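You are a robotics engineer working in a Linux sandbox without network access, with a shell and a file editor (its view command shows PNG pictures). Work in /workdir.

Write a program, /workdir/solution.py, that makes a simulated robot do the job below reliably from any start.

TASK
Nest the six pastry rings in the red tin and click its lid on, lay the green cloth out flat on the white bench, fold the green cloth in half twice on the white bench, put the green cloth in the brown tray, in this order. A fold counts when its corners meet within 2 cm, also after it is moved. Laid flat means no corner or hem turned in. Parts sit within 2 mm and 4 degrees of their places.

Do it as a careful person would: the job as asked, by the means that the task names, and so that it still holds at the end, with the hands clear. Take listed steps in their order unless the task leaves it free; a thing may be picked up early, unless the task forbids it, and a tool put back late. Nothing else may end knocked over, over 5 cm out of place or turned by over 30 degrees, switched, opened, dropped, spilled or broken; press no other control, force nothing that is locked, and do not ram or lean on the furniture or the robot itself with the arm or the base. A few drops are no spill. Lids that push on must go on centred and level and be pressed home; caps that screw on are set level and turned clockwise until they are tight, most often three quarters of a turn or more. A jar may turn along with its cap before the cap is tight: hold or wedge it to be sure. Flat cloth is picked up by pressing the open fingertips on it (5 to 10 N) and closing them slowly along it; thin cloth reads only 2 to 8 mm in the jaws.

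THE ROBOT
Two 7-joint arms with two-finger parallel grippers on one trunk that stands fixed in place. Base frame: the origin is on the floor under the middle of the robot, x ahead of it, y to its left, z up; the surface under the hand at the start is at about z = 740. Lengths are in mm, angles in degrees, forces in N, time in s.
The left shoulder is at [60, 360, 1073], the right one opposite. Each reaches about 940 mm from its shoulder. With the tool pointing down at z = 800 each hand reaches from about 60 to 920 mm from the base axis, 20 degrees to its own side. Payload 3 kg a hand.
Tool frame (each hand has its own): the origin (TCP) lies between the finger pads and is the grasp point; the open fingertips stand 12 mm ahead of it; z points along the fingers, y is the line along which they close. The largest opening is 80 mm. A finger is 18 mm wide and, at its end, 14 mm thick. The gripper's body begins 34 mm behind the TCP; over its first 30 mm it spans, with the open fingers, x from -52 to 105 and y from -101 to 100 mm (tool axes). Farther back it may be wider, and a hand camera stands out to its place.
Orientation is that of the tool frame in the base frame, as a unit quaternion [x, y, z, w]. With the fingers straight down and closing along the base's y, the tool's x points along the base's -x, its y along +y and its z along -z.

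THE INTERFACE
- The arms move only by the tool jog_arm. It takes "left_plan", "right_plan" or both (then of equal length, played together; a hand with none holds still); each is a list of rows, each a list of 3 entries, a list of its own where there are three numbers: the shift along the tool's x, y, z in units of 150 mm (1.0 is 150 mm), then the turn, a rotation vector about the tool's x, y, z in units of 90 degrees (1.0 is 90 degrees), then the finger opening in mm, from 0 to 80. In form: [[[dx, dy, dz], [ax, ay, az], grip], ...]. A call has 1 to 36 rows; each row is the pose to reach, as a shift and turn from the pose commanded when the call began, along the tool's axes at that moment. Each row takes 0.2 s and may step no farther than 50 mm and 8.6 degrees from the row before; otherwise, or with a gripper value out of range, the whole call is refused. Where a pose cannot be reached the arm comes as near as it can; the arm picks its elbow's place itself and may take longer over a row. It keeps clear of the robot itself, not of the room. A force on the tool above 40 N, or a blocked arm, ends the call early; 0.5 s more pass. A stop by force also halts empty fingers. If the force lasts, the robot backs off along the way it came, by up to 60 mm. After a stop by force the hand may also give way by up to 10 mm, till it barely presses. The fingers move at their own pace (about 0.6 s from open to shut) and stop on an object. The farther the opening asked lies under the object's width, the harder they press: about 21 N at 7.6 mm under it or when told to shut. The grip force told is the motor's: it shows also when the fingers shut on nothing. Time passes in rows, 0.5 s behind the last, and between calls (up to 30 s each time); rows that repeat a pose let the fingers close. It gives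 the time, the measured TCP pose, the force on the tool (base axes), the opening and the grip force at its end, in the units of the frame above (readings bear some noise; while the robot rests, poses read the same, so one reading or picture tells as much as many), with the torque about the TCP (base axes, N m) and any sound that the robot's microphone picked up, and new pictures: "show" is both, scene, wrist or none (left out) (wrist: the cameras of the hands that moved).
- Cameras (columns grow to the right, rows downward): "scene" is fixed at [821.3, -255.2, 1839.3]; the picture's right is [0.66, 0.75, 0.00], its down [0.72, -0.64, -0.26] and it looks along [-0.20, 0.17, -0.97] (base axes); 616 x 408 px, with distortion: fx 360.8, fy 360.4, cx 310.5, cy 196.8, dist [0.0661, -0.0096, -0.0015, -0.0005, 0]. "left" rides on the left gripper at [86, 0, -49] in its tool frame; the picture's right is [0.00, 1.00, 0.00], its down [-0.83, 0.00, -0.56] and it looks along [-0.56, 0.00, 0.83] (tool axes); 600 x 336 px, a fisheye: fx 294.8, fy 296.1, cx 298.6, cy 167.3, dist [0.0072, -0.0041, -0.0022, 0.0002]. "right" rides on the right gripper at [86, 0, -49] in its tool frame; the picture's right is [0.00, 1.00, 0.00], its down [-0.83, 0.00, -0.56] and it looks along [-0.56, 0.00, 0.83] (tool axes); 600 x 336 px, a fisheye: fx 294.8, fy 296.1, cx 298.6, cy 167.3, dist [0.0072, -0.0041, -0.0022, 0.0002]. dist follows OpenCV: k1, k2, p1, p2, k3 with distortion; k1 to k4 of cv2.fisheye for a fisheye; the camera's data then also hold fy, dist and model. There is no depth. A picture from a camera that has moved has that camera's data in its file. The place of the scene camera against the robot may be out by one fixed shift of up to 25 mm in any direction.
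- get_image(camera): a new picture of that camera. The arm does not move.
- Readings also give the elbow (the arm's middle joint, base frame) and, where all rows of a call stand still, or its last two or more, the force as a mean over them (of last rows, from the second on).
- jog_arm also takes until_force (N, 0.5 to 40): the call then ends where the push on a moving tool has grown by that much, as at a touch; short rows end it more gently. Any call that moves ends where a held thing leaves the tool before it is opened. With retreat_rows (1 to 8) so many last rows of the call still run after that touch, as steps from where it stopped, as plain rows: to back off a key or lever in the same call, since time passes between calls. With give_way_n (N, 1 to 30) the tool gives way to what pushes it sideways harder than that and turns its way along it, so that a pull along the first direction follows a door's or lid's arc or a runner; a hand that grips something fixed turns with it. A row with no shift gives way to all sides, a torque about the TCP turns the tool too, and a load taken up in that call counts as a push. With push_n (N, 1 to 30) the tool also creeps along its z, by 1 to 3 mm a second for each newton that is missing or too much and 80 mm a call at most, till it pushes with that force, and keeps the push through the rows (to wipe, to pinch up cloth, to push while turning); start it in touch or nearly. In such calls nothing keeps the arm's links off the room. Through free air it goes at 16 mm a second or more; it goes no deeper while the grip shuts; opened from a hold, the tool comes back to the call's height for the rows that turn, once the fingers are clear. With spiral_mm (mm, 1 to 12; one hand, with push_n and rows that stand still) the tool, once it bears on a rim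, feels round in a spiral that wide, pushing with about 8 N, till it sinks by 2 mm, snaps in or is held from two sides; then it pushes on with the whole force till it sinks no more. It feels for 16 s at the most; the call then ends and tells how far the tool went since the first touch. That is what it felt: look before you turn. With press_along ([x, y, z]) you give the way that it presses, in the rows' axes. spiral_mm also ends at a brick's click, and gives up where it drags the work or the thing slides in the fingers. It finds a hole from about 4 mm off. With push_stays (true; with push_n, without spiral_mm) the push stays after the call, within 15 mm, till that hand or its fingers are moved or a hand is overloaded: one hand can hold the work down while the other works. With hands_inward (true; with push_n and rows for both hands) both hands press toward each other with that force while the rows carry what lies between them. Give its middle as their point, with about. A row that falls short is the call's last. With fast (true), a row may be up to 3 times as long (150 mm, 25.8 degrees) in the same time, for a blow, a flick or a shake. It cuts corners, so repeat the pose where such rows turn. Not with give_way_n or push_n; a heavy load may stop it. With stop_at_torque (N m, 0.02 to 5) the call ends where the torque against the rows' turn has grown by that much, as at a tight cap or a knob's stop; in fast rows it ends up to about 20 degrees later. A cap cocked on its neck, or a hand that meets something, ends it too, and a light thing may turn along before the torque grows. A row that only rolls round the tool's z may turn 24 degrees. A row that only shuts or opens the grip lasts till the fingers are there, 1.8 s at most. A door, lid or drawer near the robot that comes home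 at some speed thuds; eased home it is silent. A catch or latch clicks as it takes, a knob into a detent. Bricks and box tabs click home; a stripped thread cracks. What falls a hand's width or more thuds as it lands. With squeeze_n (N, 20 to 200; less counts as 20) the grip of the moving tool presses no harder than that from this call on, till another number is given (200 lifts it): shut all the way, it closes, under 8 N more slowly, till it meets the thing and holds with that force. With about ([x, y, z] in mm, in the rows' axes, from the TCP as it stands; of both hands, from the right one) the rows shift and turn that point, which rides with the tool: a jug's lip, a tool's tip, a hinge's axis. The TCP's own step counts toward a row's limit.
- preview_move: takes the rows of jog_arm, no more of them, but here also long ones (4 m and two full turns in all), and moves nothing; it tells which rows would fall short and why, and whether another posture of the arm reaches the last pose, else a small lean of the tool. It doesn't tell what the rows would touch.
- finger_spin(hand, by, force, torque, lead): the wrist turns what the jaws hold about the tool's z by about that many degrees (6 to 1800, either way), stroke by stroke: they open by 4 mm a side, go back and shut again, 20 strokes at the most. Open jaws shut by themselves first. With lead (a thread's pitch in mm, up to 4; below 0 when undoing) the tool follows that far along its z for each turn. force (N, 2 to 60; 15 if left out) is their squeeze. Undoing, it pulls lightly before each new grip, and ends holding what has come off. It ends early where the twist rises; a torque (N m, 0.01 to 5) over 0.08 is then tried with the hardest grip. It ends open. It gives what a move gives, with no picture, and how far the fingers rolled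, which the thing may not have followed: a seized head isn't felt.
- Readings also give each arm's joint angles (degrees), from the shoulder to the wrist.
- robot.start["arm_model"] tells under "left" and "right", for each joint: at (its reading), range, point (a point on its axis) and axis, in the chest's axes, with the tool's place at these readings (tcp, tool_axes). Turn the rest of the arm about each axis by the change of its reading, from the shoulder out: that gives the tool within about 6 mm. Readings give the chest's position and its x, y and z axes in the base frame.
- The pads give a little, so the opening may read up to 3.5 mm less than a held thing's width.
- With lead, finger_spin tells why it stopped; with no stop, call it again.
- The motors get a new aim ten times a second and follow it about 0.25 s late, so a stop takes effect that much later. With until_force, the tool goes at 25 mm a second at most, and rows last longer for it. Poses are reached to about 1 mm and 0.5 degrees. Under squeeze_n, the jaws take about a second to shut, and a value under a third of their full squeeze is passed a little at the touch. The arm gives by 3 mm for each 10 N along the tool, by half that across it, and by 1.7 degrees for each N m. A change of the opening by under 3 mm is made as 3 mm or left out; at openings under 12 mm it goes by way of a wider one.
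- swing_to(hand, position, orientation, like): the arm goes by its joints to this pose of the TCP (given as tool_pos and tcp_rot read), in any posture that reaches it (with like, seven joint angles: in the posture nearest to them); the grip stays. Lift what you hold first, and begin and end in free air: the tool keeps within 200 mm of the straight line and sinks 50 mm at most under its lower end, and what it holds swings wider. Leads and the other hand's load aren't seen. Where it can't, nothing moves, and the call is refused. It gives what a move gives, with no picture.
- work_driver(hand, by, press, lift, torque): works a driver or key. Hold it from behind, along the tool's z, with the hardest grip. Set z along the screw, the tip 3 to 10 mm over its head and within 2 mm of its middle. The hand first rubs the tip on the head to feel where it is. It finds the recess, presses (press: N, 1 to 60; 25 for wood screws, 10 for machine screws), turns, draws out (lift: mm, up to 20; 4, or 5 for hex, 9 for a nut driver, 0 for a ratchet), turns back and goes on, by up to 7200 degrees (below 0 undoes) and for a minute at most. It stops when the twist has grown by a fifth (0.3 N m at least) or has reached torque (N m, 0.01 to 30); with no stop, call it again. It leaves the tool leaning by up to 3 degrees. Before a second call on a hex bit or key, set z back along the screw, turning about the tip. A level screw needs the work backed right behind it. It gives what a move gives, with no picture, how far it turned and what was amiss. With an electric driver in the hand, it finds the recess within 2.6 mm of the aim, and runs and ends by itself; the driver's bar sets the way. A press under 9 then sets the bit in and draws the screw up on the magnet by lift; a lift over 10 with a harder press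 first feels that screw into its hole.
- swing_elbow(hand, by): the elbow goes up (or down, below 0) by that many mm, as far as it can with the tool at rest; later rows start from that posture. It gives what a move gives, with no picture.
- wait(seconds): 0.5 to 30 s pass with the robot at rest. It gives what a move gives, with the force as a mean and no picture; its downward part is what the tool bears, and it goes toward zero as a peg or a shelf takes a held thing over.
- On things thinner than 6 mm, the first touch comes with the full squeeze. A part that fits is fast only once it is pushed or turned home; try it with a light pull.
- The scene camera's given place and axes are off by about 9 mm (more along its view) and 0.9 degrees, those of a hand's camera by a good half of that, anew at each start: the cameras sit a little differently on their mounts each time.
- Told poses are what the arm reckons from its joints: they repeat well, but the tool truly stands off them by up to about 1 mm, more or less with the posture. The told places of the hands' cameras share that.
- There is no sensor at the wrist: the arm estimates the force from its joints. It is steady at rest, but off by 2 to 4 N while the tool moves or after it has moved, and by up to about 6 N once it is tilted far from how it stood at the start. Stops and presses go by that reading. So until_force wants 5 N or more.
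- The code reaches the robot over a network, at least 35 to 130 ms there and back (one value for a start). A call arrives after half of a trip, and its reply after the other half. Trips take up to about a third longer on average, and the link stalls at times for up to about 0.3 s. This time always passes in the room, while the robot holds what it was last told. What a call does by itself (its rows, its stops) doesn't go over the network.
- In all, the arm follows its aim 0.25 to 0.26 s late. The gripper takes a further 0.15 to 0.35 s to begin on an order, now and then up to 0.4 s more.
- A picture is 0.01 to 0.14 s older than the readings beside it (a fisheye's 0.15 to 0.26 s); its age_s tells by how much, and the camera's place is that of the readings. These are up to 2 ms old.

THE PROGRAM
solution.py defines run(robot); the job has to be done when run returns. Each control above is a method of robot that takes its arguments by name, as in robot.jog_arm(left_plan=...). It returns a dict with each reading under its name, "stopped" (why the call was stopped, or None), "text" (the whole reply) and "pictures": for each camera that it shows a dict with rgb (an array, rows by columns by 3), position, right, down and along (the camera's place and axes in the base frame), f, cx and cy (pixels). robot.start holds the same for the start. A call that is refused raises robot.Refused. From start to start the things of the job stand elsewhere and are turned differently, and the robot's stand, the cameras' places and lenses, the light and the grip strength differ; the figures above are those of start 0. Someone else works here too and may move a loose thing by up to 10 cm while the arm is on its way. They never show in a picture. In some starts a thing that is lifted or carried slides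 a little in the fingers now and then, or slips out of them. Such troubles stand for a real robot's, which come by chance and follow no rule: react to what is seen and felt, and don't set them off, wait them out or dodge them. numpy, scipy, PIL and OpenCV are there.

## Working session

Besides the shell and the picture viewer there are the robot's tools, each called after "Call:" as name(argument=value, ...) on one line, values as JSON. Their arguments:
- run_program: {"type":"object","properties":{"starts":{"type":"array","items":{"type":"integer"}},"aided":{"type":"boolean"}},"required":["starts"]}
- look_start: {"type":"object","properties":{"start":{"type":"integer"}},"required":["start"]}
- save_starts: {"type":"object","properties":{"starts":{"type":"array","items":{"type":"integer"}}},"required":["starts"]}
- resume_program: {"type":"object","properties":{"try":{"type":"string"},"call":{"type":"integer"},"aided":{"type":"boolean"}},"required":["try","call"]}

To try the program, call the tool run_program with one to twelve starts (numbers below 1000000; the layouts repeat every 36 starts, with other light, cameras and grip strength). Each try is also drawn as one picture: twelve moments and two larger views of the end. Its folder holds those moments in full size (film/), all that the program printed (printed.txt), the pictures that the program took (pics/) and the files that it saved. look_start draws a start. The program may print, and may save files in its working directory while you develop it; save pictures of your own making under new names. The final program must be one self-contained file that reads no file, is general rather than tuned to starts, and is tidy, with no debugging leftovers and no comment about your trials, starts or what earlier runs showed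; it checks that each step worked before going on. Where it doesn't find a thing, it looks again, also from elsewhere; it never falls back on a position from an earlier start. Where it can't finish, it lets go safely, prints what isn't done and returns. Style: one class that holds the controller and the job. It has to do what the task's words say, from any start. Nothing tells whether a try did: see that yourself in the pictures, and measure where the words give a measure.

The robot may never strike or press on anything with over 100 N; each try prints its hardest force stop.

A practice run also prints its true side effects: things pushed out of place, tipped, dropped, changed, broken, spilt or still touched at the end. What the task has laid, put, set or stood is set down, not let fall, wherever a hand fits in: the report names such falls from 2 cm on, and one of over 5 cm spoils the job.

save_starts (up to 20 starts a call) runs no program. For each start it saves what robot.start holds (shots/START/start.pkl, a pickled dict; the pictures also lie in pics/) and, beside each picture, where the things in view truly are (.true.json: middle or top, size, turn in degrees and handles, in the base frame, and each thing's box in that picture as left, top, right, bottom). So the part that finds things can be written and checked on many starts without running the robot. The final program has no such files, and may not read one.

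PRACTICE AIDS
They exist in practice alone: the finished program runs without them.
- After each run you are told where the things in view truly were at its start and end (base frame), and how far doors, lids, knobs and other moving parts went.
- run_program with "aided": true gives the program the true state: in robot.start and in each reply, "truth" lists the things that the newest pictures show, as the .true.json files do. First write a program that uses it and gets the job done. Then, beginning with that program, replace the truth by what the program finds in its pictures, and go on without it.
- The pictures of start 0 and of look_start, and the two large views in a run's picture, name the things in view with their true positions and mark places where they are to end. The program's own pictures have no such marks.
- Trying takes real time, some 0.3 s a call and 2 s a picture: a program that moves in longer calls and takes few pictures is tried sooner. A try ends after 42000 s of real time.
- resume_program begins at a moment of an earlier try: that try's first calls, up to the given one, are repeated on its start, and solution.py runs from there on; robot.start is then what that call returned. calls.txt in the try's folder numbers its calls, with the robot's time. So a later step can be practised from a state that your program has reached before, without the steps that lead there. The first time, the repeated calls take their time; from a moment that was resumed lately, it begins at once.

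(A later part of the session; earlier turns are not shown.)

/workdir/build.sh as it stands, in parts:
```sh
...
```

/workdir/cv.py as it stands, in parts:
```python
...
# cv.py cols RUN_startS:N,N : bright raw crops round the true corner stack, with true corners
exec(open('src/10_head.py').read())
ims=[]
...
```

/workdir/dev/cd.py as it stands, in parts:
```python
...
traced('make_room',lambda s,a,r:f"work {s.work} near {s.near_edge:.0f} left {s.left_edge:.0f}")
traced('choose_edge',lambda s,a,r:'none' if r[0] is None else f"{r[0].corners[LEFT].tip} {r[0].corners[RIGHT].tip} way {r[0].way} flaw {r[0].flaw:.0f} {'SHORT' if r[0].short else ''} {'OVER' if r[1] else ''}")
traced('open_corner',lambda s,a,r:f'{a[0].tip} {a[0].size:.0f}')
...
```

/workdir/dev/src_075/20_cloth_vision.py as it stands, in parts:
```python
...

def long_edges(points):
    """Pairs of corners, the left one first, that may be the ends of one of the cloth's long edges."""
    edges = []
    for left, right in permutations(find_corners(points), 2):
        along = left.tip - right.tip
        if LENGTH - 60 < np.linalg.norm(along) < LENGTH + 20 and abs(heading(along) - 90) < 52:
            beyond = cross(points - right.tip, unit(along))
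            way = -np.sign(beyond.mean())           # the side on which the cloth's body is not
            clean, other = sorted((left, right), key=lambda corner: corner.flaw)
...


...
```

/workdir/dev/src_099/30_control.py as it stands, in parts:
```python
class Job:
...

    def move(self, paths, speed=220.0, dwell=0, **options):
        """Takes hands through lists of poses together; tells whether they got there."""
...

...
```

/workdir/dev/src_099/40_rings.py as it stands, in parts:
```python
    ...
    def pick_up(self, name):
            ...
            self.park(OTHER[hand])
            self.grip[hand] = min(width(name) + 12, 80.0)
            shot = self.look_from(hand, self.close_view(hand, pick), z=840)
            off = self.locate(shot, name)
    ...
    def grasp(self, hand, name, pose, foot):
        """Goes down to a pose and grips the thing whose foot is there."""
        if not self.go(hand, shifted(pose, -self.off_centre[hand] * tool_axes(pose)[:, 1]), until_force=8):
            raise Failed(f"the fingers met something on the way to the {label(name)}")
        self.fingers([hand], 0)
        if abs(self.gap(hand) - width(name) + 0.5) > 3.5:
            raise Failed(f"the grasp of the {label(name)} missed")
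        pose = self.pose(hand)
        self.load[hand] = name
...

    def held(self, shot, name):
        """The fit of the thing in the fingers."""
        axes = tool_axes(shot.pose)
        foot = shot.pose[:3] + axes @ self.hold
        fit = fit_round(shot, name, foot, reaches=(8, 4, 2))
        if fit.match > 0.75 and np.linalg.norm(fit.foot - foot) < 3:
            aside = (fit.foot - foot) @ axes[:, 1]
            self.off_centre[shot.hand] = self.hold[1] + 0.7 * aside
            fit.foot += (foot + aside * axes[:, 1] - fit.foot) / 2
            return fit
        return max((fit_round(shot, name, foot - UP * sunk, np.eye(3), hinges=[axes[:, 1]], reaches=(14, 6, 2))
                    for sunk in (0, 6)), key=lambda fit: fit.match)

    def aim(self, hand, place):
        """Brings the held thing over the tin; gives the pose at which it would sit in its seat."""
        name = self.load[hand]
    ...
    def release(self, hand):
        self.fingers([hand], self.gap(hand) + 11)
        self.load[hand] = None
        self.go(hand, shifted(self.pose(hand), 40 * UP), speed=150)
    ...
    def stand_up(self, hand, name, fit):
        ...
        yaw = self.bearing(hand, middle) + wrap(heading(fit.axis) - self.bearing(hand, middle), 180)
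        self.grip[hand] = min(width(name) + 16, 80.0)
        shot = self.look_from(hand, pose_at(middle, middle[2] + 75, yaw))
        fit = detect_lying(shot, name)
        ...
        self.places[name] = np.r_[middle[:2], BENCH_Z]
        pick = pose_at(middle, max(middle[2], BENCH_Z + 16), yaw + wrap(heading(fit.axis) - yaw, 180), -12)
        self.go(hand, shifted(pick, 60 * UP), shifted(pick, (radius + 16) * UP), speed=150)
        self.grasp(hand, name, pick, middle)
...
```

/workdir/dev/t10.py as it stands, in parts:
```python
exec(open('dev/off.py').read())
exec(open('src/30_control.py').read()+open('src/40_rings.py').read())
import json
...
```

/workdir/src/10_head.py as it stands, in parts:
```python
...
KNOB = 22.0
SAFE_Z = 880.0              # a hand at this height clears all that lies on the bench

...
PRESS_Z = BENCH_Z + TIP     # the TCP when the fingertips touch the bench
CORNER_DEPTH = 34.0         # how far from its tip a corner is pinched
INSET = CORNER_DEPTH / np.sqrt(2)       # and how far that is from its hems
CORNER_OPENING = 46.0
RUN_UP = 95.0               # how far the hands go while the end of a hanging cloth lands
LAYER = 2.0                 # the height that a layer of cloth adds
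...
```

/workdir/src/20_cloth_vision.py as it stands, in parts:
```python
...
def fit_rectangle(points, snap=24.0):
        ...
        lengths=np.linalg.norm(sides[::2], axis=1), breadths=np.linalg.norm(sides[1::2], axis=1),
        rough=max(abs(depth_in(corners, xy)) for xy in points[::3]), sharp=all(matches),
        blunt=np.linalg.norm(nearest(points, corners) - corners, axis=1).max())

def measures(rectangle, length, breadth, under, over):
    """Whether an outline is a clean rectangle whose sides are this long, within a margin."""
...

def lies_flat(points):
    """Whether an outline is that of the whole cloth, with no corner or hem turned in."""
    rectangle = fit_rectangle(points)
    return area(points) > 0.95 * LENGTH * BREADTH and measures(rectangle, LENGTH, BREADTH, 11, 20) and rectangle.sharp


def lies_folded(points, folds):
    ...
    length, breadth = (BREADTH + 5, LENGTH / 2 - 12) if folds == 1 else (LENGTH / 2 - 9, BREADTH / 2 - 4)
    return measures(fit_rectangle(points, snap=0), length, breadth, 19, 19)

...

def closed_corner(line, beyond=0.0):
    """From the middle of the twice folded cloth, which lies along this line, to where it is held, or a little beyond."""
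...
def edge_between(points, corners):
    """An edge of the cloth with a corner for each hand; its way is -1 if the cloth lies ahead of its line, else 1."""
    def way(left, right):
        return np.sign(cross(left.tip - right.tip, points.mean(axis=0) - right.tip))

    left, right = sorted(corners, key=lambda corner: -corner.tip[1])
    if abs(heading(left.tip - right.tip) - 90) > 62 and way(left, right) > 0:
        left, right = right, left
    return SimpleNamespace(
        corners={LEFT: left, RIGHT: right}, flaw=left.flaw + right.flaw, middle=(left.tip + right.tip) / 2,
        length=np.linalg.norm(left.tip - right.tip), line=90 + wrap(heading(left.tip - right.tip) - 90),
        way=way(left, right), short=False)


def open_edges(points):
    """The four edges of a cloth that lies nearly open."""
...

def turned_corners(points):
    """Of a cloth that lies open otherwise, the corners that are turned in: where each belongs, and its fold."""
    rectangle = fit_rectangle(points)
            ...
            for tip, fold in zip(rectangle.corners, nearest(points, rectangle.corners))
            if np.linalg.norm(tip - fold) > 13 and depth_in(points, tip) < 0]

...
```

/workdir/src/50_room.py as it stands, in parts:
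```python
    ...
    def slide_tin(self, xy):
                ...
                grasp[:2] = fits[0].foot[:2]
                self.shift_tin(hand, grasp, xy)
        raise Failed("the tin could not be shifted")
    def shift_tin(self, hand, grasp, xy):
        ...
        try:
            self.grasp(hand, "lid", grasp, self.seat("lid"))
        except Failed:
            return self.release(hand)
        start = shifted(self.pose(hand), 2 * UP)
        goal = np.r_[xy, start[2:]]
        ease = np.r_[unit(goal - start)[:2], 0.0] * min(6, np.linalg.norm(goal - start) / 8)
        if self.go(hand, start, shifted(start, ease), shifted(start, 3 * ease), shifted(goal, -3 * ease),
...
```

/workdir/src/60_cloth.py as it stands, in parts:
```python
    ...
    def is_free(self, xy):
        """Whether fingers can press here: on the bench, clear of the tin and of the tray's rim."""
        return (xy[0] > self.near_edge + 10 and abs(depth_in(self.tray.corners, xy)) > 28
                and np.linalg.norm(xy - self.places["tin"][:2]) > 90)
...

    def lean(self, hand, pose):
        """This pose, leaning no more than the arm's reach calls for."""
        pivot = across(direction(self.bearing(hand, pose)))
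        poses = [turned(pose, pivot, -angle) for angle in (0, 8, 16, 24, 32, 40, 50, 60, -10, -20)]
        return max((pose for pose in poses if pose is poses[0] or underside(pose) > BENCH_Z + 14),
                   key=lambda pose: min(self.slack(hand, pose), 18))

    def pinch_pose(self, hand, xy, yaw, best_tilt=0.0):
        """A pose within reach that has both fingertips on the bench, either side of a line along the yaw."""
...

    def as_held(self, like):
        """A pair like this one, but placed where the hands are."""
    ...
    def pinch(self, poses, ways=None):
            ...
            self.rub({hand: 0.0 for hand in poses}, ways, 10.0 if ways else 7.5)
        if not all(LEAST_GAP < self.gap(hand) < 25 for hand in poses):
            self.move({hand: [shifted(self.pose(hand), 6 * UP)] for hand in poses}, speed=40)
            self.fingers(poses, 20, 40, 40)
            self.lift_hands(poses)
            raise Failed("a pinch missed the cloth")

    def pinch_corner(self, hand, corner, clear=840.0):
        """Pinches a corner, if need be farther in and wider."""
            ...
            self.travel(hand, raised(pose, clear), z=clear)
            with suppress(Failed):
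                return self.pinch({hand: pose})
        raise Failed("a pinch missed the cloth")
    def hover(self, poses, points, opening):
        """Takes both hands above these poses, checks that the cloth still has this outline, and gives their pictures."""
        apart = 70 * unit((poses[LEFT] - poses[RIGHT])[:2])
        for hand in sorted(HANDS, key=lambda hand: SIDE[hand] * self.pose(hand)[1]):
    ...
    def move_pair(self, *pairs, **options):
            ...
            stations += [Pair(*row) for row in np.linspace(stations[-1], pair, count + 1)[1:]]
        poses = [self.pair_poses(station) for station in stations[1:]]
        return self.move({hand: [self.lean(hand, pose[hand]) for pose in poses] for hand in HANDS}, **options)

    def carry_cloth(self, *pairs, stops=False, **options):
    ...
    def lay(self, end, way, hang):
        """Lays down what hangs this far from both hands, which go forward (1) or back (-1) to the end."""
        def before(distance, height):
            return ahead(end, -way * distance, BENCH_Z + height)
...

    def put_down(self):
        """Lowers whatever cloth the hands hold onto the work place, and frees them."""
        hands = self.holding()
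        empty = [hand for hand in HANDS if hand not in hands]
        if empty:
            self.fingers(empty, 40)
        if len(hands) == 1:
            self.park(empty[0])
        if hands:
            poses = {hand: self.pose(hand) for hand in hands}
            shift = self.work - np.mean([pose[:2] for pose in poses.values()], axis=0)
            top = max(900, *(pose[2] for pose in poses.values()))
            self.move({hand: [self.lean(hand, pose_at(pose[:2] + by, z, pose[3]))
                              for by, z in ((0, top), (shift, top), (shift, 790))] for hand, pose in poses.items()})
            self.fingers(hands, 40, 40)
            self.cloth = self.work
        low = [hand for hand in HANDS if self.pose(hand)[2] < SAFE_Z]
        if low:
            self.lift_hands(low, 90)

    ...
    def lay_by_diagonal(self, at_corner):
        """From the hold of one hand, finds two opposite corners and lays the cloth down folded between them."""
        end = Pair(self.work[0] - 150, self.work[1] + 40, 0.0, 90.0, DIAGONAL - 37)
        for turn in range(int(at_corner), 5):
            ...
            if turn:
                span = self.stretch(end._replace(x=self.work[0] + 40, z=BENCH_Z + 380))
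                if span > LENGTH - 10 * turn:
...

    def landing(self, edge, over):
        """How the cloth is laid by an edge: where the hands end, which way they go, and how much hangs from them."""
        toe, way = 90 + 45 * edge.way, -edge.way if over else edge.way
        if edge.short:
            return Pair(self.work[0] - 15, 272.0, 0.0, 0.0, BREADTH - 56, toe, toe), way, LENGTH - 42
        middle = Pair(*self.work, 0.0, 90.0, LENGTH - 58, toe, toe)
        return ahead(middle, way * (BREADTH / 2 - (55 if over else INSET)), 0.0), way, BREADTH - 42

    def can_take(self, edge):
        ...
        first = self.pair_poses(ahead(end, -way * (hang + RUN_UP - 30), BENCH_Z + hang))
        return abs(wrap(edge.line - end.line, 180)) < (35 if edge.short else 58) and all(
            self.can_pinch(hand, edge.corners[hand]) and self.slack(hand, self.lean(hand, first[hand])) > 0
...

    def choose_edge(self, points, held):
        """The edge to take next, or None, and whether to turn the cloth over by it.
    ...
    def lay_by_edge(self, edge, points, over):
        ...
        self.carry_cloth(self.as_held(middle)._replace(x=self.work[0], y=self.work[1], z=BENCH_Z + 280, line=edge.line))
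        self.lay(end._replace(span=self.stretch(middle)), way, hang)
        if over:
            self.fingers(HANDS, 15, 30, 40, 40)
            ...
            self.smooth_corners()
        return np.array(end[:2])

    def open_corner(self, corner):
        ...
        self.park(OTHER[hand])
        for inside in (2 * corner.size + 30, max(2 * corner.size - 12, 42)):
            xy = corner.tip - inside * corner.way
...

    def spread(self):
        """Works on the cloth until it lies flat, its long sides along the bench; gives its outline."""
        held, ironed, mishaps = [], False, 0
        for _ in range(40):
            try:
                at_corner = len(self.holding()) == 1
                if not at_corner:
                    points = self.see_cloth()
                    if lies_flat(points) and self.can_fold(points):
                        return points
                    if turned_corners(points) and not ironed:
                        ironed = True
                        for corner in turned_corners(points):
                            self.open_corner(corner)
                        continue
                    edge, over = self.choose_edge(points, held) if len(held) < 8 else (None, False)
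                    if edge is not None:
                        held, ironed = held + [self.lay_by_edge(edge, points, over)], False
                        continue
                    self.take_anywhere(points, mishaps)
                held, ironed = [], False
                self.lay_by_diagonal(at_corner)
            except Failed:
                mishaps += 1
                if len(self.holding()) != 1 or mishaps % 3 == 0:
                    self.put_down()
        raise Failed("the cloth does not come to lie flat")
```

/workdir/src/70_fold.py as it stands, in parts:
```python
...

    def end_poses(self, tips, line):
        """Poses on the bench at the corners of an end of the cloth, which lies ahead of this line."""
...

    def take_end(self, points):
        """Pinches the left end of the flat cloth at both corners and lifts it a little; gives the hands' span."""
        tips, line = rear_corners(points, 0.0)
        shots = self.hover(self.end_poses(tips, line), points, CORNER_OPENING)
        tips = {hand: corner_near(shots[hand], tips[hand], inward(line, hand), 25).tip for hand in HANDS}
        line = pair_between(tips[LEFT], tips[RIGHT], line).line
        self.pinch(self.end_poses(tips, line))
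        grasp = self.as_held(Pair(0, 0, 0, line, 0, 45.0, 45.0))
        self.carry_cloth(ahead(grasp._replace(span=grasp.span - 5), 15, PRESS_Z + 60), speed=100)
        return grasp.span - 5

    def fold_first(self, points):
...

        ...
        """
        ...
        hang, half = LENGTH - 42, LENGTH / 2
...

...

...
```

```bash
cd /workdir; cp -r src dev/src_100; cat > /tmp/ed.py <<'E'
import re
def sub(f,a,b,n=1):
    p='/workdir/src/'+f; s=open(p).read(); assert s.count(a)>=1,(f,a); assert n==0 or s.count(a)==n,(f,a,s.count(a)); open(p,'w').write(s.replace(a,b))
def method(f,name,new):
    p='/workdir/src/'+f; s=open(p).read()
    m=re.search(r'^( *)def '+name+r'\(.*?(?=^\1(?:def |# ---)|^# ---|^class |\Z)',s,re.S|re.M); assert m,(f,name)
    tail=re.search(r'\n*\Z',m[0])[0]
    open(p,'w').write(s[:m.start()]+(new.strip('\n')+tail if new.strip() else '')+s[m.end():])
E
cat > /tmp/e1.py <<'E'
exec(open('/tmp/ed.py').read())
sub('10_head.py',"SAFE_Z = 880.0 ","PATIENCE = 3000.0           # s, after which no new attempt at the cloth is begun\nDEEPEST = 555.0             # how far beyond the bench's near edge a hand stays clear of the wall\nSAFE_Z = 880.0 ")
sub('10_head.py',"""CORNER_DEPTH = 34.0         # how far from its tip a corner is pinched
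INSET = CORNER_DEPTH / np.sqrt(2)       # and how far that is from its hems
CORNER_OPENING = 46.0
""","""CORNER_GRIPS = ((34.0, 46.0), (42.0, 60.0), (56.0, 76.0))   # distances from a corner's tip, and openings
CORNER_DEPTH, CORNER_OPENING = CORNER_GRIPS[0]
INSET = CORNER_DEPTH / np.sqrt(2)       # how far a pinch at a corner is from its hems
""")
method('30_control.py','park','''
    def retreat(self, hand):
        """Takes a hand to its resting place, round the other one; tells whether it got there."""
        rest, here = pose_at([400, SIDE[hand] * 470], 1060), self.pose(hand)
        if np.linalg.norm(here - rest) > 10:
            apart = SIDE[hand] * (here[1] - self.pose(OTHER[hand])[1])
            if apart < 200:
                clear = raised(here, max(here[2], SAFE_Z))
                self.go(hand, *(self.lean(hand, shifted(clear, [0, SIDE[hand] * by])) for by in (0, 260 - apart)))
            if not self.travel(hand, rest):
                return False
            self.straighten(hand)
        return True

    def park(self, hand):
        """Takes a hand out of the other's way."""
        if not self.retreat(hand) and self.grip[OTHER[hand]] > 5:
            self.retreat(OTHER[hand])
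            self.retreat(hand)
''')
# rings
sub('40_rings.py','''        if not self.go(hand, shifted(pose, -self.off_centre[hand] * tool_axes(pose)[:, 1]), until_force=8):
            raise Failed(f"the fingers met something on the way to the {label(name)}")
        self.fingers([hand], 0)
        if abs(self.gap(hand) - width(name) + 0.5) > 3.5:
            raise Failed(f"the grasp of the {label(name)} missed")
''','''        if self.go(hand, shifted(pose, -self.off_centre[hand] * tool_axes(pose)[:, 1]), until_force=8):
            self.fingers([hand], 0)
        if self.grip[hand] or abs(self.gap(hand) - width(name) + 0.5) > 3.5:
            self.release(hand)
            raise Failed(f"the grasp of the {label(name)} missed")
''')
method('40_rings.py','held','''
    def held(self, shot, name):
        """The fit of the thing in the fingers: as it was taken, unless it is clearly seen to have slid."""
        axes = tool_axes(shot.pose)
        foot = shot.pose[:3] + axes @ self.hold
        fit = fit_round(shot, name, foot, reaches=(8, 4, 2))
        slid = max((fit_round(shot, name, foot - UP * sunk, np.eye(3), hinges=[axes[:, 1]], reaches=(14, 6, 2))
                    for sunk in (0, 6)), key=lambda fit: fit.match)
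        if fit.match < np.clip(slid.match - 0.12, 0.55, 0.75) or np.linalg.norm(fit.foot - foot) > 3:
            return slid
        aside = (fit.foot - foot) @ axes[:, 1]
        self.off_centre[shot.hand] = self.hold[1] + 0.7 * aside
        fit.foot += (foot + aside * axes[:, 1] - fit.foot) / 2
        return fit
''')
sub('40_rings.py','''        self.fingers([hand], self.gap(hand) + 11)
        self.load[hand] = None''','''        self.fingers([hand], max(self.gap(hand) + (0 if self.grip[hand] else 11), 11))
        self.load[hand] = None''')
sub('40_rings.py','''        self.grip[hand] = min(width(name) + 16, 80.0)
        shot = self.look_from(hand, pose_at(middle, middle[2] + 75, yaw))''','''        self.grip[hand] = min(width(name) + 12, 80.0)
        shot = self.look_from(hand, pose_at(middle, middle[2] + 75, yaw))''')
sub('40_rings.py','''        pick = pose_at(middle, max(middle[2], BENCH_Z + 16), yaw + wrap(heading(fit.axis) - yaw, 180), -12)
''','''        pick = max((pose_at(middle + along * fit.axis, max(middle[2], BENCH_Z + 16),
                            yaw + wrap(heading(fit.axis) - yaw, 180), -12) for along in (0, 6, -6, 12, -12, 17, -17)),
                   key=lambda pose: min(self.clearance(pose, self.grip[hand], (name,)), 2))
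''')
sub('50_room.py','''        try:
            self.grasp(hand, "lid", grasp, self.seat("lid"))
        except Failed:
            return self.release(hand)
        start =''','''        self.grasp(hand, "lid", grasp, self.seat("lid"))
        start =''')
sub('50_room.py','''        return self.release(hand)

    def find_tray''','''        self.release(hand)

    def find_tray''')
sub('50_room.py','''                self.shift_tin(hand, grasp, xy)''','''                with suppress(Failed):
                    self.shift_tin(hand, grasp, xy)''')
# cloth
sub('60_cloth.py','''        return (xy[0] > self.near_edge + 10 and abs''','''        return (10 < xy[0] - self.near_edge < DEEPEST + 20 and abs''')
sub('60_cloth.py','''    def lean(self, hand, pose):
        """This pose, leaning no more than the arm's reach calls for."""
        pivot = across(direction(self.bearing(hand, pose)))
        poses = [turned(pose, pivot, -angle) for angle in (0, 8, 16, 24, 32, 40, 50, 60, -10, -20)]
        return max((pose for pose in poses if pose is poses[0] or underside(pose) > BENCH_Z + 14),
                   key=lambda pose: min(self.slack(hand, pose), 18))

''','')
sub('30_control.py','''    def move(self, paths''','''    def lean(self, hand, pose, least=0):
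        """This pose, leaning no more than the arm's reach calls for."""
        pivot = across(direction(self.bearing(hand, pose)))
        poses = [turned(pose, pivot, -angle) for angle in (least, 0, 8, 16, 24, 32, 40, 50, 60, -10, -20)]
        return max((pose for pose in poses if pose is poses[1] or underside(pose) > BENCH_Z + 14),
                   key=lambda pose: min(self.slack(hand, pose), 18))

    def move(self, paths''')
sub('60_cloth.py','''        poses = [self.pair_poses(station) for station in stations[1:]]
        return self.move({hand: [self.lean(hand, pose[hand]) for pose in poses] for hand in HANDS}, **options)
''','''        poses = [self.lean_pair(self.pair_poses(station)) for station in stations[1:]]
        return self.move({hand: [pose[hand] for pose in poses] for hand in HANDS}, **options)
''')
sub('60_cloth.py','''    def as_held(self, like):''','''    def lean_pair(self, poses):
        """These poses within reach; the right hand leans away from a left one that leans toward it."""
        left = self.lean(LEFT, poses[LEFT])
        toward = np.degrees(np.arcsin(tool_axes(left)[:2, 2] @ unit((poses[LEFT] - poses[RIGHT])[:2])))
        return {LEFT: left, RIGHT: self.lean(RIGHT, poses[RIGHT], toward if toward > 12 and left[2] > 1000 else 0)}

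    def as_held(self, like):''')
sub('60_cloth.py','''        if not all(LEAST_GAP < self.gap(hand) < 25 for hand in poses):
            self.move({hand: [shifted(self.pose(hand), 6 * UP)] for hand in poses}, speed=40)
            self.fingers(poses, 20, 40, 40)
            self.lift_hands(poses)
            raise''','''        missed = [hand for hand in poses if not LEAST_GAP < self.gap(hand) < 25]
        if missed:
            self.move({hand: [shifted(self.pose(hand), 6 * UP)] for hand in missed}, speed=40)
            self.fingers(missed, 20, 40, 40)
            self.lift_hands(missed)
            raise''')
method('60_cloth.py','pinch_corner','''
    def pinch_corner(self, hand, corner, grips=CORNER_GRIPS, clear=840.0):
        """Pinches a corner, if need be farther in and wider; gives how far from its tip."""
        for depth, opening in grips:
            pose = self.corner_pose(hand, corner, depth)
            self.grip[hand] = opening
            self.travel(hand, raised(pose, clear), z=clear)
            with suppress(Failed):
                self.pinch({hand: pose})
                return depth
        raise Failed("a pinch missed the cloth")
''')
sub('60_cloth.py',"apart = 70 * unit(","apart = 50 * unit(")
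sub('60_cloth.py','''        """Lays down what hangs this far from both hands, which go forward (1) or back (-1) to the end."""
''','''        """Lays down what hangs this far from both hands, which go forward (1) or back (-1) to the end."""
''')
method('60_cloth.py','put_down','''
    def put_down(self):
        """Lowers whatever cloth the hands hold onto the work place, and frees them."""
        hands = self.holding()
        if any(self.pose(hand)[2] > 830 for hand in hands):
            if len(hands) == 1:
                self.fingers([OTHER[hands[0]]], 40)
                self.park(OTHER[hands[0]])
            poses = {hand: self.pose(hand) for hand in hands}
            shift = self.work - np.mean([pose[:2] for pose in poses.values()], axis=0)
            top = max(900, *(pose[2] for pose in poses.values()))
            self.move({hand: [self.lean(hand, pose_at(pose[:2] + by, z, pose[3]))
                              for by, z in ((0, top), (shift, top), (shift, 790))] for hand, pose in poses.items()})
            self.cloth = self.work
        self.fingers(HANDS, 20, 40, 40)
        low = [hand for hand in HANDS if self.pose(hand)[2] < SAFE_Z]
        if low:
            self.lift_hands(low, 90)
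''')
sub('60_cloth.py','''        end = Pair(self.work[0] - 150, self.work[1] + 40, 0.0, 90.0, DIAGONAL - 37)''','''        end = Pair(min(self.work[0] - 150, self.near_edge + DEEPEST - 400), self.work[1] + 40, 0.0, 90.0, DIAGONAL - 37)''')
sub('60_cloth.py',"self.stretch(end._replace(x=self.work[0] + 40, z=BENCH_Z + 380))","self.stretch(ahead(end, 190, BENCH_Z + 380))")
method('60_cloth.py','landing','''
    def landing(self, edge, over):
        """How the cloth is laid by a long edge: where the hands end, which way they go, and how much hangs from them."""
        toe, way, hang = 90 + 45 * edge.way, -edge.way if over else edge.way, BREADTH - 42
        x = self.work[0] + way * (BREADTH / 2 - (55 if over else INSET))
        x = min(x, self.near_edge + DEEPEST - (hang + RUN_UP if way < 0 else 30))
        return Pair(x, self.work[1], 0.0, 90.0, LENGTH - 58, toe, toe), way, hang
''')
sub('60_cloth.py',"< (35 if edge.short else 58) and","< 58 and")
method('60_cloth.py','choose_edge','''
    def choose_edge(self, points, lays):
        """The long edge to take next, or None, and whether to turn the cloth over by it.

        Corners straighten while they hang free, so the edges are taken by turns.  A corner that
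        lands turned in and stays so lies under the cloth, and can be opened once that is turned
        over.  A hem that was turned in at both holds stays so, and calls for a fresh start.
        """
        share = area(points) / (LENGTH * BREADTH)
        if share < 0.64:
            return (self.upper_edge(points) if share > 0.38 and len(lays) < 2 else None), False
        if len(lays) > 6 or sum(lay.span < LENGTH - 72 for lay in lays[-2:]) == 2:
            return None, False
        edges = [edge for edge in long_edges(points) if self.can_take(edge)]
        if not lays:
            return min(edges, default=None, key=lambda edge: edge.flaw), False
        over = not lays[-1].over and any(lays[-1].way * (corner.tip - points.mean(axis=0))[0] < 0
                                         for corner in turned_corners(points, 11))
        return max(edges, default=None, key=lambda edge: (edge.way == lays[-1].way) == over), over
''')
sub('60_cloth.py','''        self.lay(end._replace(span=self.stretch(middle)), way, hang)
        if over:''','''        span = self.stretch(middle)
        self.lay(end._replace(span=span), way, hang)
        if over:''')
sub('60_cloth.py',"        return np.array(end[:2])\n","        return SimpleNamespace(way=way, over=over, span=span)\n")
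sub('60_cloth.py',"for inside in (2 * corner.size + 30, max(2 * corner.size - 12, 42)):","for inside in (2 * corner.size + 30, max(2 * corner.size - 12, 42))[int(corner.size < 12):]:")
method('60_cloth.py','spread','''
    def spread(self):
        """Works on the cloth until it lies flat, its long sides along the bench; gives its outline."""
        lays, ironed, mishaps = [], False, 0
        while self.state["clock"] < PATIENCE:
            try:
                at_corner = len(self.holding()) == 1
                if not at_corner:
                    points = self.see_cloth()
                    if turned_corners(points, 6) and not ironed:
                        ironed = True
                        for corner in turned_corners(points, 6):
                            self.open_corner(corner)
                        continue
                    if lies_flat(points) and self.can_fold(points):
                        return points
                    edge, over = self.choose_edge(points, lays) if mishaps % 4 < 3 else (None, False)
                    if edge is not None:
                        lays, ironed = lays + [self.lay_by_edge(edge, points, over)], False
                        continue
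                    self.take_anywhere(points, mishaps)
                lays, ironed = [], False
                self.lay_by_diagonal(at_corner)
                mishaps = 0
            except Failed:
                mishaps += 1
                if len(self.holding()) != 1 or mishaps % 3 == 0:
                    self.put_down()
        raise Failed("the cloth does not come to lie flat")
''')
# vision
method('20_cloth_vision.py','measures','''
def measures(rectangle, length, breadth, margin):
    """Whether an outline is a rectangle whose sides are this long, within a margin."""
    errors = np.r_[rectangle.lengths - length, rectangle.breadths - breadth]
    return max(*np.abs(errors), rectangle.rough, rectangle.blunt) < margin
''')
method('20_cloth_vision.py','lies_flat','''
def lies_flat(points):
    """Whether an outline is that of the whole cloth, with no corner or hem turned in."""
    rectangle = fit_rectangle(points)
    return area(points) > 0.945 * LENGTH * BREADTH and measures(rectangle, LENGTH, BREADTH, 21) and rectangle.blunt < 11
''')
sub('20_cloth_vision.py',"length, breadth, 19, 19)","length, breadth, 21)")
sub('20_cloth_vision.py',"depth_in(corners, xy)) for xy in points[::3]), sharp=all(matches),","depth_in(corners, xy)) for xy in points[::3]),")
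sub('20_cloth_vision.py','''    def way(left, right):
        return np.sign(cross(left.tip - right.tip, points.mean(axis=0) - right.tip))

    left, right = sorted(corners, key=lambda corner: -corner.tip[1])
    if abs(heading(left.tip - right.tip) - 90) > 62 and way(left, right) > 0:
        left, right = right, left
''','''    left, right = sorted(corners, key=lambda corner: -corner.tip[1])
''')
sub('20_cloth_vision.py',"flaw=left.flaw + right.flaw, middle=(left.tip + right.tip) / 2,\n        length=np.linalg.norm(left.tip - right.tip), line=90 + wrap(heading(left.tip - right.tip) - 90),\n        way=way(left, right), short=False)",
"flaw=left.flaw + right.flaw,\n        length=np.linalg.norm(left.tip - right.tip), line=heading(left.tip - right.tip),\n        way=np.sign(cross(left.tip - right.tip, points.mean(axis=0) - right.tip)))")
method('20_cloth_vision.py','open_edges','''
def long_edges(points):
    """The long edges of a cloth that lies nearly open."""
    box = fit_rectangle(points, snap=0).corners
    ways = unit(unit(np.roll(box, 1, axis=0) - box) + unit(np.roll(box, -1, axis=0) - box))
    corners = [corner_at(points, xy, way) for xy, way in zip(box, ways)]
    return [edge_between(points, corners[:2]), edge_between(points, corners[2:])]
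''')
sub('20_cloth_vision.py','''def turned_corners(points):
    """Of a cloth that lies open otherwise, the corners that are turned in: where each belongs, and its fold."""''','''def turned_corners(points, least):
    """Of a cloth that lies open otherwise, the corners of which at least this much is turned in or up."""''')
sub('20_cloth_vision.py',"np.linalg.norm(tip - fold) > 13 and","np.linalg.norm(tip - fold) > least and")
# fold
method('70_fold.py','end_poses','''
    def end_poses(self, tips, line, depths=None):
        """Poses on the bench at the corners of an end of the cloth, which lies ahead of this line."""
        return {hand: self.corner_pose(hand, SimpleNamespace(tip=tips[hand], inward=inward(line, hand)),
                                       depths[hand] if depths else CORNER_DEPTH) for hand in HANDS}
''')
method('70_fold.py','take_end','''
    def take_end(self, points):
        """Pinches the left end of the flat cloth at both corners and lifts it a little.

        Gives the hands' span, and how far from its tip each holds its corner.
        """
        def seen(shot):
            return corner_near(shot, tips[shot.hand], inward(line, shot.hand), 30).tip

        tips, line = rear_corners(points, 0.0)
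        tips = {hand: seen(shot) for hand, shot in self.hover(self.end_poses(tips, line), points, CORNER_OPENING).items()}
        line, depths = pair_between(tips[LEFT], tips[RIGHT], line).line, dict.fromkeys(HANDS, CORNER_DEPTH)
        poses = self.end_poses(tips, line)
        with suppress(Failed):
            self.pinch(poses)
        for hand in HANDS:
            if hand not in self.holding():
                tip = seen(self.look_from(hand, raised(poses[hand], 840), z=840))
                depths[hand] = self.pinch_corner(hand, SimpleNamespace(tip=tip, inward=inward(line, hand)), CORNER_GRIPS[1:])
        grasp = self.as_held(Pair(0, 0, 0, line, 0, 45.0, 45.0))
        self.carry_cloth(ahead(grasp._replace(span=grasp.span - 5), 15, PRESS_Z + 60), speed=100)
        return grasp.span - 5, depths
''')
sub('70_fold.py','''        hem = Pair(max(self.near_edge + 168, 590), 155.0, 0.0, 0.0, self.take_end(points))
''','''        span, depths = self.take_end(points)
        farther = max(self.near_edge - 420, 0)          # farther off, the arms keep apart only more to the right
        hem = Pair(590 + farther, 155 - 1.2 * farther, 0.0, 0.0, span)
''')
sub('70_fold.py',"- 7 * direction(line) for hand in HANDS}, line)","- 7 * direction(line) for hand in HANDS}, line, depths)")
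sub('70_fold.py',"self.hem_poses(base, line, 72, 16)","self.hem_poses(base, line, 78, 16)")
method('20_cloth_vision.py','closed_corner','''
def closed_corner(line):
    """From the middle of the twice folded cloth, which lies along this line, to where it is held."""
    return (BREADTH / 4 - SCOOP_PIN[0] + 5) * direction(line - 90) - (LENGTH / 4 - SCOOP_PIN[1]) * direction(line)
''')
sub('70_fold.py',"closed_corner(self.tray.axis, 10)","closed_corner(self.tray.axis)")
sub('70_fold.py','''            if min(depth_in(self.tray.corners, xy) for xy in points) > 12 and lies_folded(points, 2):
                return
            if not measures(fit_rectangle(points, snap=0), LENGTH / 2, BREADTH / 2, 40, 40):
                break
''','''            if not measures(fit_rectangle(points, snap=0), LENGTH / 2 - 9, BREADTH / 2, 30):
                break
            if min(depth_in(self.tray.corners, xy) for xy in points) > 3:
                return
''')
sub('70_fold.py','''        for _ in range(16):
            try:
                points = self.see_cloth() if folds''','''        while self.state["clock"] < PATIENCE + 200:
            try:
                points = self.see_cloth() if folds''')
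sub('70_fold.py','''            except Failed:
                self.put_down()
        raise Failed("the folds''','''            except Failed:
                if self.state["clock"] > PATIENCE:
                    raise
                self.put_down()
        raise Failed("the folds''')
E
python3 /tmp/e1.py; ./build.sh; cat > /tmp/f1.py <<'E'
import pickle,glob,re
exec(open('/workdir/solution.py').read())
rows=[]
for d in sorted(glob.glob('/workdir/runs/100_*')+glob.glob('/workdir/runs/076_*')):
    for l in open(d+'/log.txt'):
        m=re.match(r'\[(\d+)s p(\d+)\] cloth_outline area (\d+)',l)
        if not m or int(m[3])<158: continue
        pic,truth,x=pickle.load(open(glob.glob(f'{d}/p{int(m[2]):03d}_*.pkl')[0],'rb'))
        shot=make_shot(pic,x['hand'],x['pose'],x['gap'],x['tint'],x['mount'])
        mask=colour_map([shot],'cloth')[0]; mask[:,int(to_cells([0,480])[0]):]=0; p=border(mask)
        if area(p)<158e3: continue
        c=[t for t in truth if 'cloth' in t['name']][0]; o=np.array(c['own_corners']); r=fit_rectangle(p)
        e=np.r_[r.lengths-LENGTH,r.breadths-BREADTH]
        rows.append((lies_flat(p),-c['lies_open'],f"{d[-11:]} p{m[2]} open {c['lies_open']} a{area(p)/1715:.0f} err {e.min():.0f} rough {r.rough:.0f} bl {r.blunt:.0f} | depth {max(depth_in(p,q) for q in o):.0f} z {o[:,2].max()-740:.0f} turned {[round(t.size) for t in turned_corners(p,6)]}"))
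for r in sorted(rows): print(int(r[0]),r[2])
E
python3 /tmp/f1.py
```

```text
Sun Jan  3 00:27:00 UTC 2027
0 /100_start0 p81 open 0.98 a98 err -10 rough 13 bl 16 | depth -2 z 15 turned [16]
0 /100_start9 p62 open 0.98 a100 err -11 rough 12 bl 18 | depth 8 z 5 turned [18]
0 /100_start9 p63 open 0.98 a99 err -10 rough 10 bl 15 | depth 6 z 5 turned [15]
0 /100_start9 p64 open 0.98 a96 err -22 rough 17 bl 2 | depth 5 z 5 turned []
0 076_start45 p100 open 0.98 a98 err -16 rough 18 bl 23 | depth 2 z 11 turned [23]
0 076_start45 p104 open 0.98 a93 err -26 rough 17 bl 5 | depth 8 z 15 turned []
0 100_start11 p82 open 0.98 a97 err -7 rough 34 bl 40 | depth 1 z 19 turned [8, 40, 33]
0 100_start27 p58 open 0.98 a100 err -4 rough 21 bl 29 | depth 11 z 4 turned [29]
0 /100_start0 p53 open 0.97 a98 err -15 rough 15 bl 16 | depth -3 z 10 turned [16]
0 076_start68 p63 open 0.97 a94 err -25 rough 17 bl 2 | depth -4 z 13 turned []
0 100_start11 p115 open 0.97 a96 err -37 rough 22 bl 2 | depth 5 z 15 turned []
0 100_start11 p118 open 0.97 a97 err -27 rough 19 bl 2 | depth -2 z 15 turned []
0 100_start11 p70 open 0.97 a95 err -23 rough 34 bl 32 | depth 13 z 12 turned [21, 30, 32]
0 100_start11 p71 open 0.97 a96 err -12 rough 11 bl 19 | depth 11 z 12 turned [19]
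0 100_start11 p72 open 0.97 a99 err -10 rough 11 bl 15 | depth 15 z 12 turned [15]
0 100_start29 p61 open 0.97 a97 err -4 rough 21 bl 22 | depth -2 z 6 turned [22, 21]
0 100_start29 p62 open 0.97 a93 err -19 rough 21 bl 19 | depth 11 z 6 turned [19]
0 /100_start7 p69 open 0.96 a96 err -24 rough 12 bl 9 | depth 6 z 26 turned []
0 076_start45 p93 open 0.96 a97 err -22 rough 17 bl 4 | depth 5 z 17 turned []
0 076_start46 p64 open 0.96 a96 err -16 rough 19 bl 16 | depth -4 z 5 turned [16]
0 076_start51 p76 open 0.96 a98 err -23 rough 21 bl 30 | depth -4 z 5 turned [30]
0 100_start29 p60 open 0.96 a97 err -9 rough 12 bl 20 | depth 18 z 6 turned [20]
0 /100_start0 p94 open 0.95 a95 err -22 rough 12 bl 4 | depth -2 z 19 turned []
0 /100_start7 p65 open 0.95 a96 err -26 rough 18 bl 7 | depth 2 z 11 turned [7]
0 /100_start7 p66 open 0.95 a94 err -24 rough 20 bl 6 | depth 1 z 11 turned [6]
0 076_start45 p97 open 0.95 a96 err -16 rough 20 bl 28 | depth 1 z 11 turned [28]
0 076_start46 p60 open 0.95 a94 err -36 rough 29 bl 32 | depth -2 z 6 turned [17, 32]
0 100_start11 p100 open 0.95 a97 err -27 rough 17 bl 5 | depth 9 z 13 turned []
0 100_start11 p103 open 0.95 a96 err -29 rough 31 bl 35 | depth 9 z 13 turned [35]
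0 100_start11 p108 open 0.95 a95 err -8 rough 36 bl 37 | depth 8 z 13 turned [37, 23]
0 100_start11 p97 open 0.95 a96 err -12 rough 31 bl 34 | depth 7 z 13 turned [34]
0 100_start11 p98 open 0.95 a97 err -12 rough 22 bl 24 | depth 9 z 13 turned [24]
0 100_start11 p99 open 0.95 a97 err -27 rough 16 bl 4 | depth 8 z 13 turned []
0 100_start32 p96 open 0.95 a93 err -18 rough 37 bl 38 | depth 32 z 8 turned [31, 38, 31]
0 /100_start0 p106 open 0.94 a95 err -24 rough 11 bl 4 | depth -1 z 19 turned []
0 /100_start0 p107 open 0.94 a95 err -28 rough 12 bl 5 | depth -1 z 19 turned []
0 /100_start0 p114 open 0.94 a94 err -26 rough 10 bl 5 | depth -1 z 20 turned []
0 /100_start0 p115 open 0.94 a94 err -27 rough 13 bl 3 | depth -1 z 20 turned []
0 /100_start0 p86 open 0.94 a95 err -22 rough 10 bl 4 | depth -2 z 21 turned []
0 /100_start8 p71 open 0.94 a95 err -18 rough 18 bl 27 | depth 29 z 30 turned [27]
0 /100_start8 p72 open 0.94 a95 err -18 rough 20 bl 28 | depth 28 z 29 turned [28]
0 076_start37 p58 open 0.94 a95 err -29 rough 22 bl 3 | depth 8 z 22 turned []
0 076_start49 p63 open 0.94 a96 err -25 rough 28 bl 33 | depth 33 z 9 turned [33]
0 076_start49 p73 open 0.94 a95 err -48 rough 15 bl 19 | depth 37 z 6 turned []
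0 076_start49 p76 open 0.94 a94 err -35 rough 25 bl 31 | depth 44 z 4 turned [23, 31]
0 100_start27 p56 open 0.94 a97 err -19 rough 22 bl 33 | depth 12 z 5 turned [33]
0 100_start27 p87 open 0.94 a97 err -21 rough 8 bl 5 | depth 2 z 7 turned []
0 100_start32 p98 open 0.94 a94 err -39 rough 24 bl 32 | depth 33 z 8 turned [32]
0 /100_start0 p98 open 0.93 a93 err -41 rough 21 bl 2 | depth -1 z 12 turned []
0 076_start51 p72 open 0.93 a93 err -40 rough 24 bl 34 | depth -1 z 7 turned [34]
0 076_start49 p70 open 0.92 a93 err -24 rough 28 bl 34 | depth 37 z 7 turned [26, 34]
0 100_start32 p67 open 0.92 a92 err -31 rough 20 bl 25 | depth 7 z 11 turned [25, 8]
0 100_start29 p104 open 0.91 a92 err -40 rough 23 bl 33 | depth 29 z 17 turned [14, 33]
1 100_start27 p64 open 0.99 a101 err -7 rough 6 bl 3 | depth 9 z 13 turned []
1 100_start27 p72 open 0.99 a101 err -1 rough 6 bl 6 | depth 8 z 11 turned []
1 /100_start0 p101 open 0.98 a98 err -9 rough 6 bl 8 | depth -1 z 7 turned [8]
1 /100_start0 p102 open 0.98 a97 err -10 rough 9 bl 4 | depth -2 z 7 turned []
1 /100_start0 p57 open 0.98 a99 err -9 rough 5 bl 4 | depth -1 z 3 turned []
1 /100_start0 p82 open 0.98 a97 err -12 rough 9 bl 4 | depth 1 z 15 turned []
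1 /100_start0 p90 open 0.98 a98 err -4 rough 8 bl 4 | depth -0 z 13 turned []
1 076_start45 p103 open 0.98 a100 err -6 rough 5 bl 4 | depth 6 z 15 turned []
1 100_start11 p83 open 0.98 a97 err -15 rough 9 bl 3 | depth 13 z 19 turned []
1 /100_start0 p110 open 0.97 a97 err -6 rough 12 bl 5 | depth -1 z 8 turned []
1 /100_start0 p54 open 0.97 a96 err -16 rough 14 bl 4 | depth -2 z 10 turned []
1 076_start68 p62 open 0.97 a98 err -10 rough 11 bl 5 | depth 2 z 13 turned []
1 100_start11 p119 open 0.97 a96 err -11 rough 11 bl 4 | depth 7 z 15 turned []
1 100_start15 p62 open 0.97 a98 err -8 rough 11 bl 4 | depth -2 z 5 turned []
1 100_start27 p75 open 0.97 a99 err -13 rough 14 bl 4 | depth 1 z 12 turned []
1 100_start27 p91 open 0.97 a99 err -4 rough 7 bl 4 | depth 2 z 10 turned []
1 /100_start0 p118 open 0.96 a97 err -13 rough 9 bl 3 | depth 0 z 8 turned []
1 100_start10 p73 open 0.96 a97 err -16 rough 8 bl 3 | depth -1 z 7 turned []
1 100_start10 p74 open 0.96 a95 err -13 rough 13 bl 3 | depth -2 z 7 turned []
1 100_start11 p122 open 0.96 a97 err -14 rough 12 bl 5 | depth -2 z 14 turned []
1 100_start11 p57 open 0.96 a97 err -20 rough 12 bl 5 | depth 5 z 12 turned []
1 100_start11 p58 open 0.96 a96 err -19 rough 8 bl 5 | depth 4 z 12 turned []
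1 100_start27 p68 open 0.96 a98 err -19 rough 14 bl 6 | depth 10 z 13 turned []
1 076_start36 p79 open 0.95 a97 err -11 rough 12 bl 4 | depth 2 z 9 turned []
1 100_start11 p104 open 0.95 a97 err -13 rough 13 bl 4 | depth 8 z 13 turned []
1 100_start11 p109 open 0.95 a97 err -10 rough 10 bl 5 | depth 9 z 13 turned []
1 100_start15 p58 open 0.95 a96 err -18 rough 10 bl 4 | depth -3 z 7 turned []
1 100_start15 p59 open 0.95 a95 err -14 rough 8 bl 5 | depth -4 z 7 turned []
```

```bash
cd /workdir; sed -i "s/ {'SHORT' if r\[0\].short else ''}//" dev/cd.py; cat > dev/h2.py <<'E'
def run(robot):
    s=Dev(robot)
    def body():
        s.near_edge=472
        def mp(*a,**k):
            r=s.move_pair(*a,**k); print(r,s.pose(LEFT),s.pose(RIGHT),J(s))
        for far in (52,0):
            hem=Pair(590+far,155-1.2*far,0.,0.,293); hang,half=448,245
            p=s.pair_poses(Pair(hem.x+20,230,860,0,293,45,45))
            s.travel(LEFT,s.lean(LEFT,shifted(p[LEFT],[50,0])),z=900); s.travel(RIGHT,s.lean(RIGHT,p[RIGHT]),z=900)
            mp(Pair(hem.x+20,215,850,0,293,45,45))
            mp(ahead(hem,-75,BENCH_Z+hang+45),speed=170)
            mp(ahead(hem,-75,BENCH_Z+hang+23),ahead(hem,90,BENCH_Z+hang-44),speed=120)
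            mp(ahead(hem,half+20,BENCH_Z+hang-half+30),speed=120)
            mp(ahead(hem,half-35,BENCH_Z+hang-half+30),ahead(hem._replace(left_toe=45,right_toe=45),0,850),speed=120)
            s.park(LEFT); print(s.pose(LEFT),s.pose(RIGHT)); s.park(RIGHT)
    guarded(s,body)
E
./build.sh dev/cd.py dev/h2.py
```

```text
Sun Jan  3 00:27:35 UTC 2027
```

Call:
run_program(starts=[0])

```text
start 0: the program ran to its end; ended at 80 s after 22 calls; force stops 0; side effects: none; picture: runs/102_start0/film.png
truly, at the start (base frame, mm): red tin middle [758.0, 290.0, 750.0], turned 90.0 degrees; purple pastry ring middle [674.0, 141.0, 755.0], turned -95.0 degrees; green pastry ring middle [565.0, 266.0, 755.0], turned -78.0 degrees; yellow pastry ring middle [674.0, 215.0, 755.0], turned -176.0 degrees; orange pastry ring middle [638.0, 368.0, 755.0], turned 144.0 degrees; pink pastry ring middle [596.0, 96.0, 755.0], turned -117.0 degrees; teal pastry ring middle [813.0, 147.0, 755.0], turned 23.0 degrees; red tin lid middle [882.0, 378.0, 764.0], turned 97.0 degrees; green cloth middle [783.0, -54.0, 759.0], its own corners [[732.0, 77.0, 741.0], [824.0, 4.0, 741.0], [826.0, -106.0, 766.0], [685.0, -155.0, 741.0]], 25% lying open; white bench top [810.0, -10.0, 740.0], turned -90.0 degrees; shift tray top [670.0, -410.0, 744.0], turned -90.0 degrees; brown tray middle [670.0, -410.0, 755.0], turned -90.0 degrees
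truly, at the end (base frame, mm): red tin middle [758.0, 290.0, 750.0], turned 90.0 degrees; purple pastry ring middle [674.0, 141.0, 755.0], turned -95.0 degrees; green pastry ring middle [565.0, 266.0, 755.0], turned -78.0 degrees; yellow pastry ring middle [674.0, 215.0, 755.0], turned -176.0 degrees; orange pastry ring middle [638.0, 368.0, 755.0], turned 144.0 degrees; pink pastry ring middle [596.0, 96.0, 755.0], turned -117.0 degrees; teal pastry ring middle [813.0, 147.0, 755.0], turned 23.0 degrees; red tin lid middle [882.0, 378.0, 764.0], turned 97.0 degrees; green cloth middle [783.0, -54.0, 759.0], its own corners [[732.0, 77.0, 741.0], [824.0, 4.0, 741.0], [826.0, -106.0, 766.0], [685.0, -155.0, 741.0]], 25% lying open; white bench top [810.0, -10.0, 740.0], turned -90.0 degrees; shift tray top [670.0, -410.0, 744.0], turned -90.0 degrees; brown tray middle [670.0, -410.0, 755.0], turned -90.0 degrees
True [ 808.   214.5  849.5 -135.     0.2   -0.4] [515.7 215.1 850.3 -44.6  -0.   -0.1] [-14,63,42,65,-41,66,-106] [44,48,9,79,-8,53,100]
True [ 788.4  169.7 1233.7 -178.9   23.1    6.5] [ 495.6  166.2 1232.5   -2.7  -14.4   18.3] [-31,48,82,67,-57,77,-143] [35,8,16,91,-3,57,52]
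True [ 788.8    2.3 1145.1 -177.6   21.7   11.2] [ 495.3    2.9 1143.2   -2.3  -16.3   14.5] [-10,62,82,58,-71,75,-131] [28,-10,10,126,3,42,37]
True [ 788.3 -172.1  973.2 -167.7   38.1   35. ] [ 495.9 -173.6  973.9    0.3   -0.1   -0.3] [4,80,69,53,-96,33,-109] [21,-4,2,139,0,44,23]
True [ 788.1   90.1  848.8 -135.    -0.1    0.1] [497.1  93.3 850.7 -45.   -0.1   0. ] [-11,80,70,56,-70,79,-93] [41,31,5,109,-4,39,93]
[ 400.3  471.7 1058.8   -0.5    0.     0.3] [497.   93.1 850.8 -45.   -0.1   0. ]
True [ 756.   214.4  849.6 -134.9    0.    -0.1] [464.6 214.9 850.6 -44.9  -0.2   0.2] [0,44,13,86,-12,50,-116] [47,42,8,89,-7,48,104]
True [ 737.5  230.7 1233.6 -179.9    7.7    1.7] [ 444.1  230.6 1232.4   -0.4   -4.2    6.6] [-34,55,95,63,-62,102,-144] [45,26,18,61,-8,85,60]
True [ 736.5   65.3 1143.6 -179.8    7.4    3. ] [ 443.4   64.9 1143.8    0.1   -0.     0.3] [-17,61,88,63,-66,94,-132] [33,1,14,105,0,72,48]
True [ 736.7 -110.   972.7 -178.8   13.     9.1] [ 442.2 -110.2  974.3    0.     0.    -0.2] [1,74,76,57,-75,72,-122] [26,-7,7,142,1,44,32]
True [ 736.8  154.4  849.3 -135.2    0.     0.3] [444.5 154.4 849.5 -45.   -0.1  -0.2] [-30,75,72,83,-72,74,-86] [45,33,8,106,-6,41,102]
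[ 401.8  469.4 1061.9    0.2   -0.1    0.2] [444.3 154.5 849.5 -45.   -0.1  -0.3]
```

```bash
cd /workdir; cut -c1-200 runs/102_start0/log.txt
```

```text
[7s p0]   ! right hand out of reach, approached as far as the arm can: row 10 (row 10: the arm would meet the other arm; short by 43.0 mm and 5.0 degrees)
[80s p0] END real 57
```

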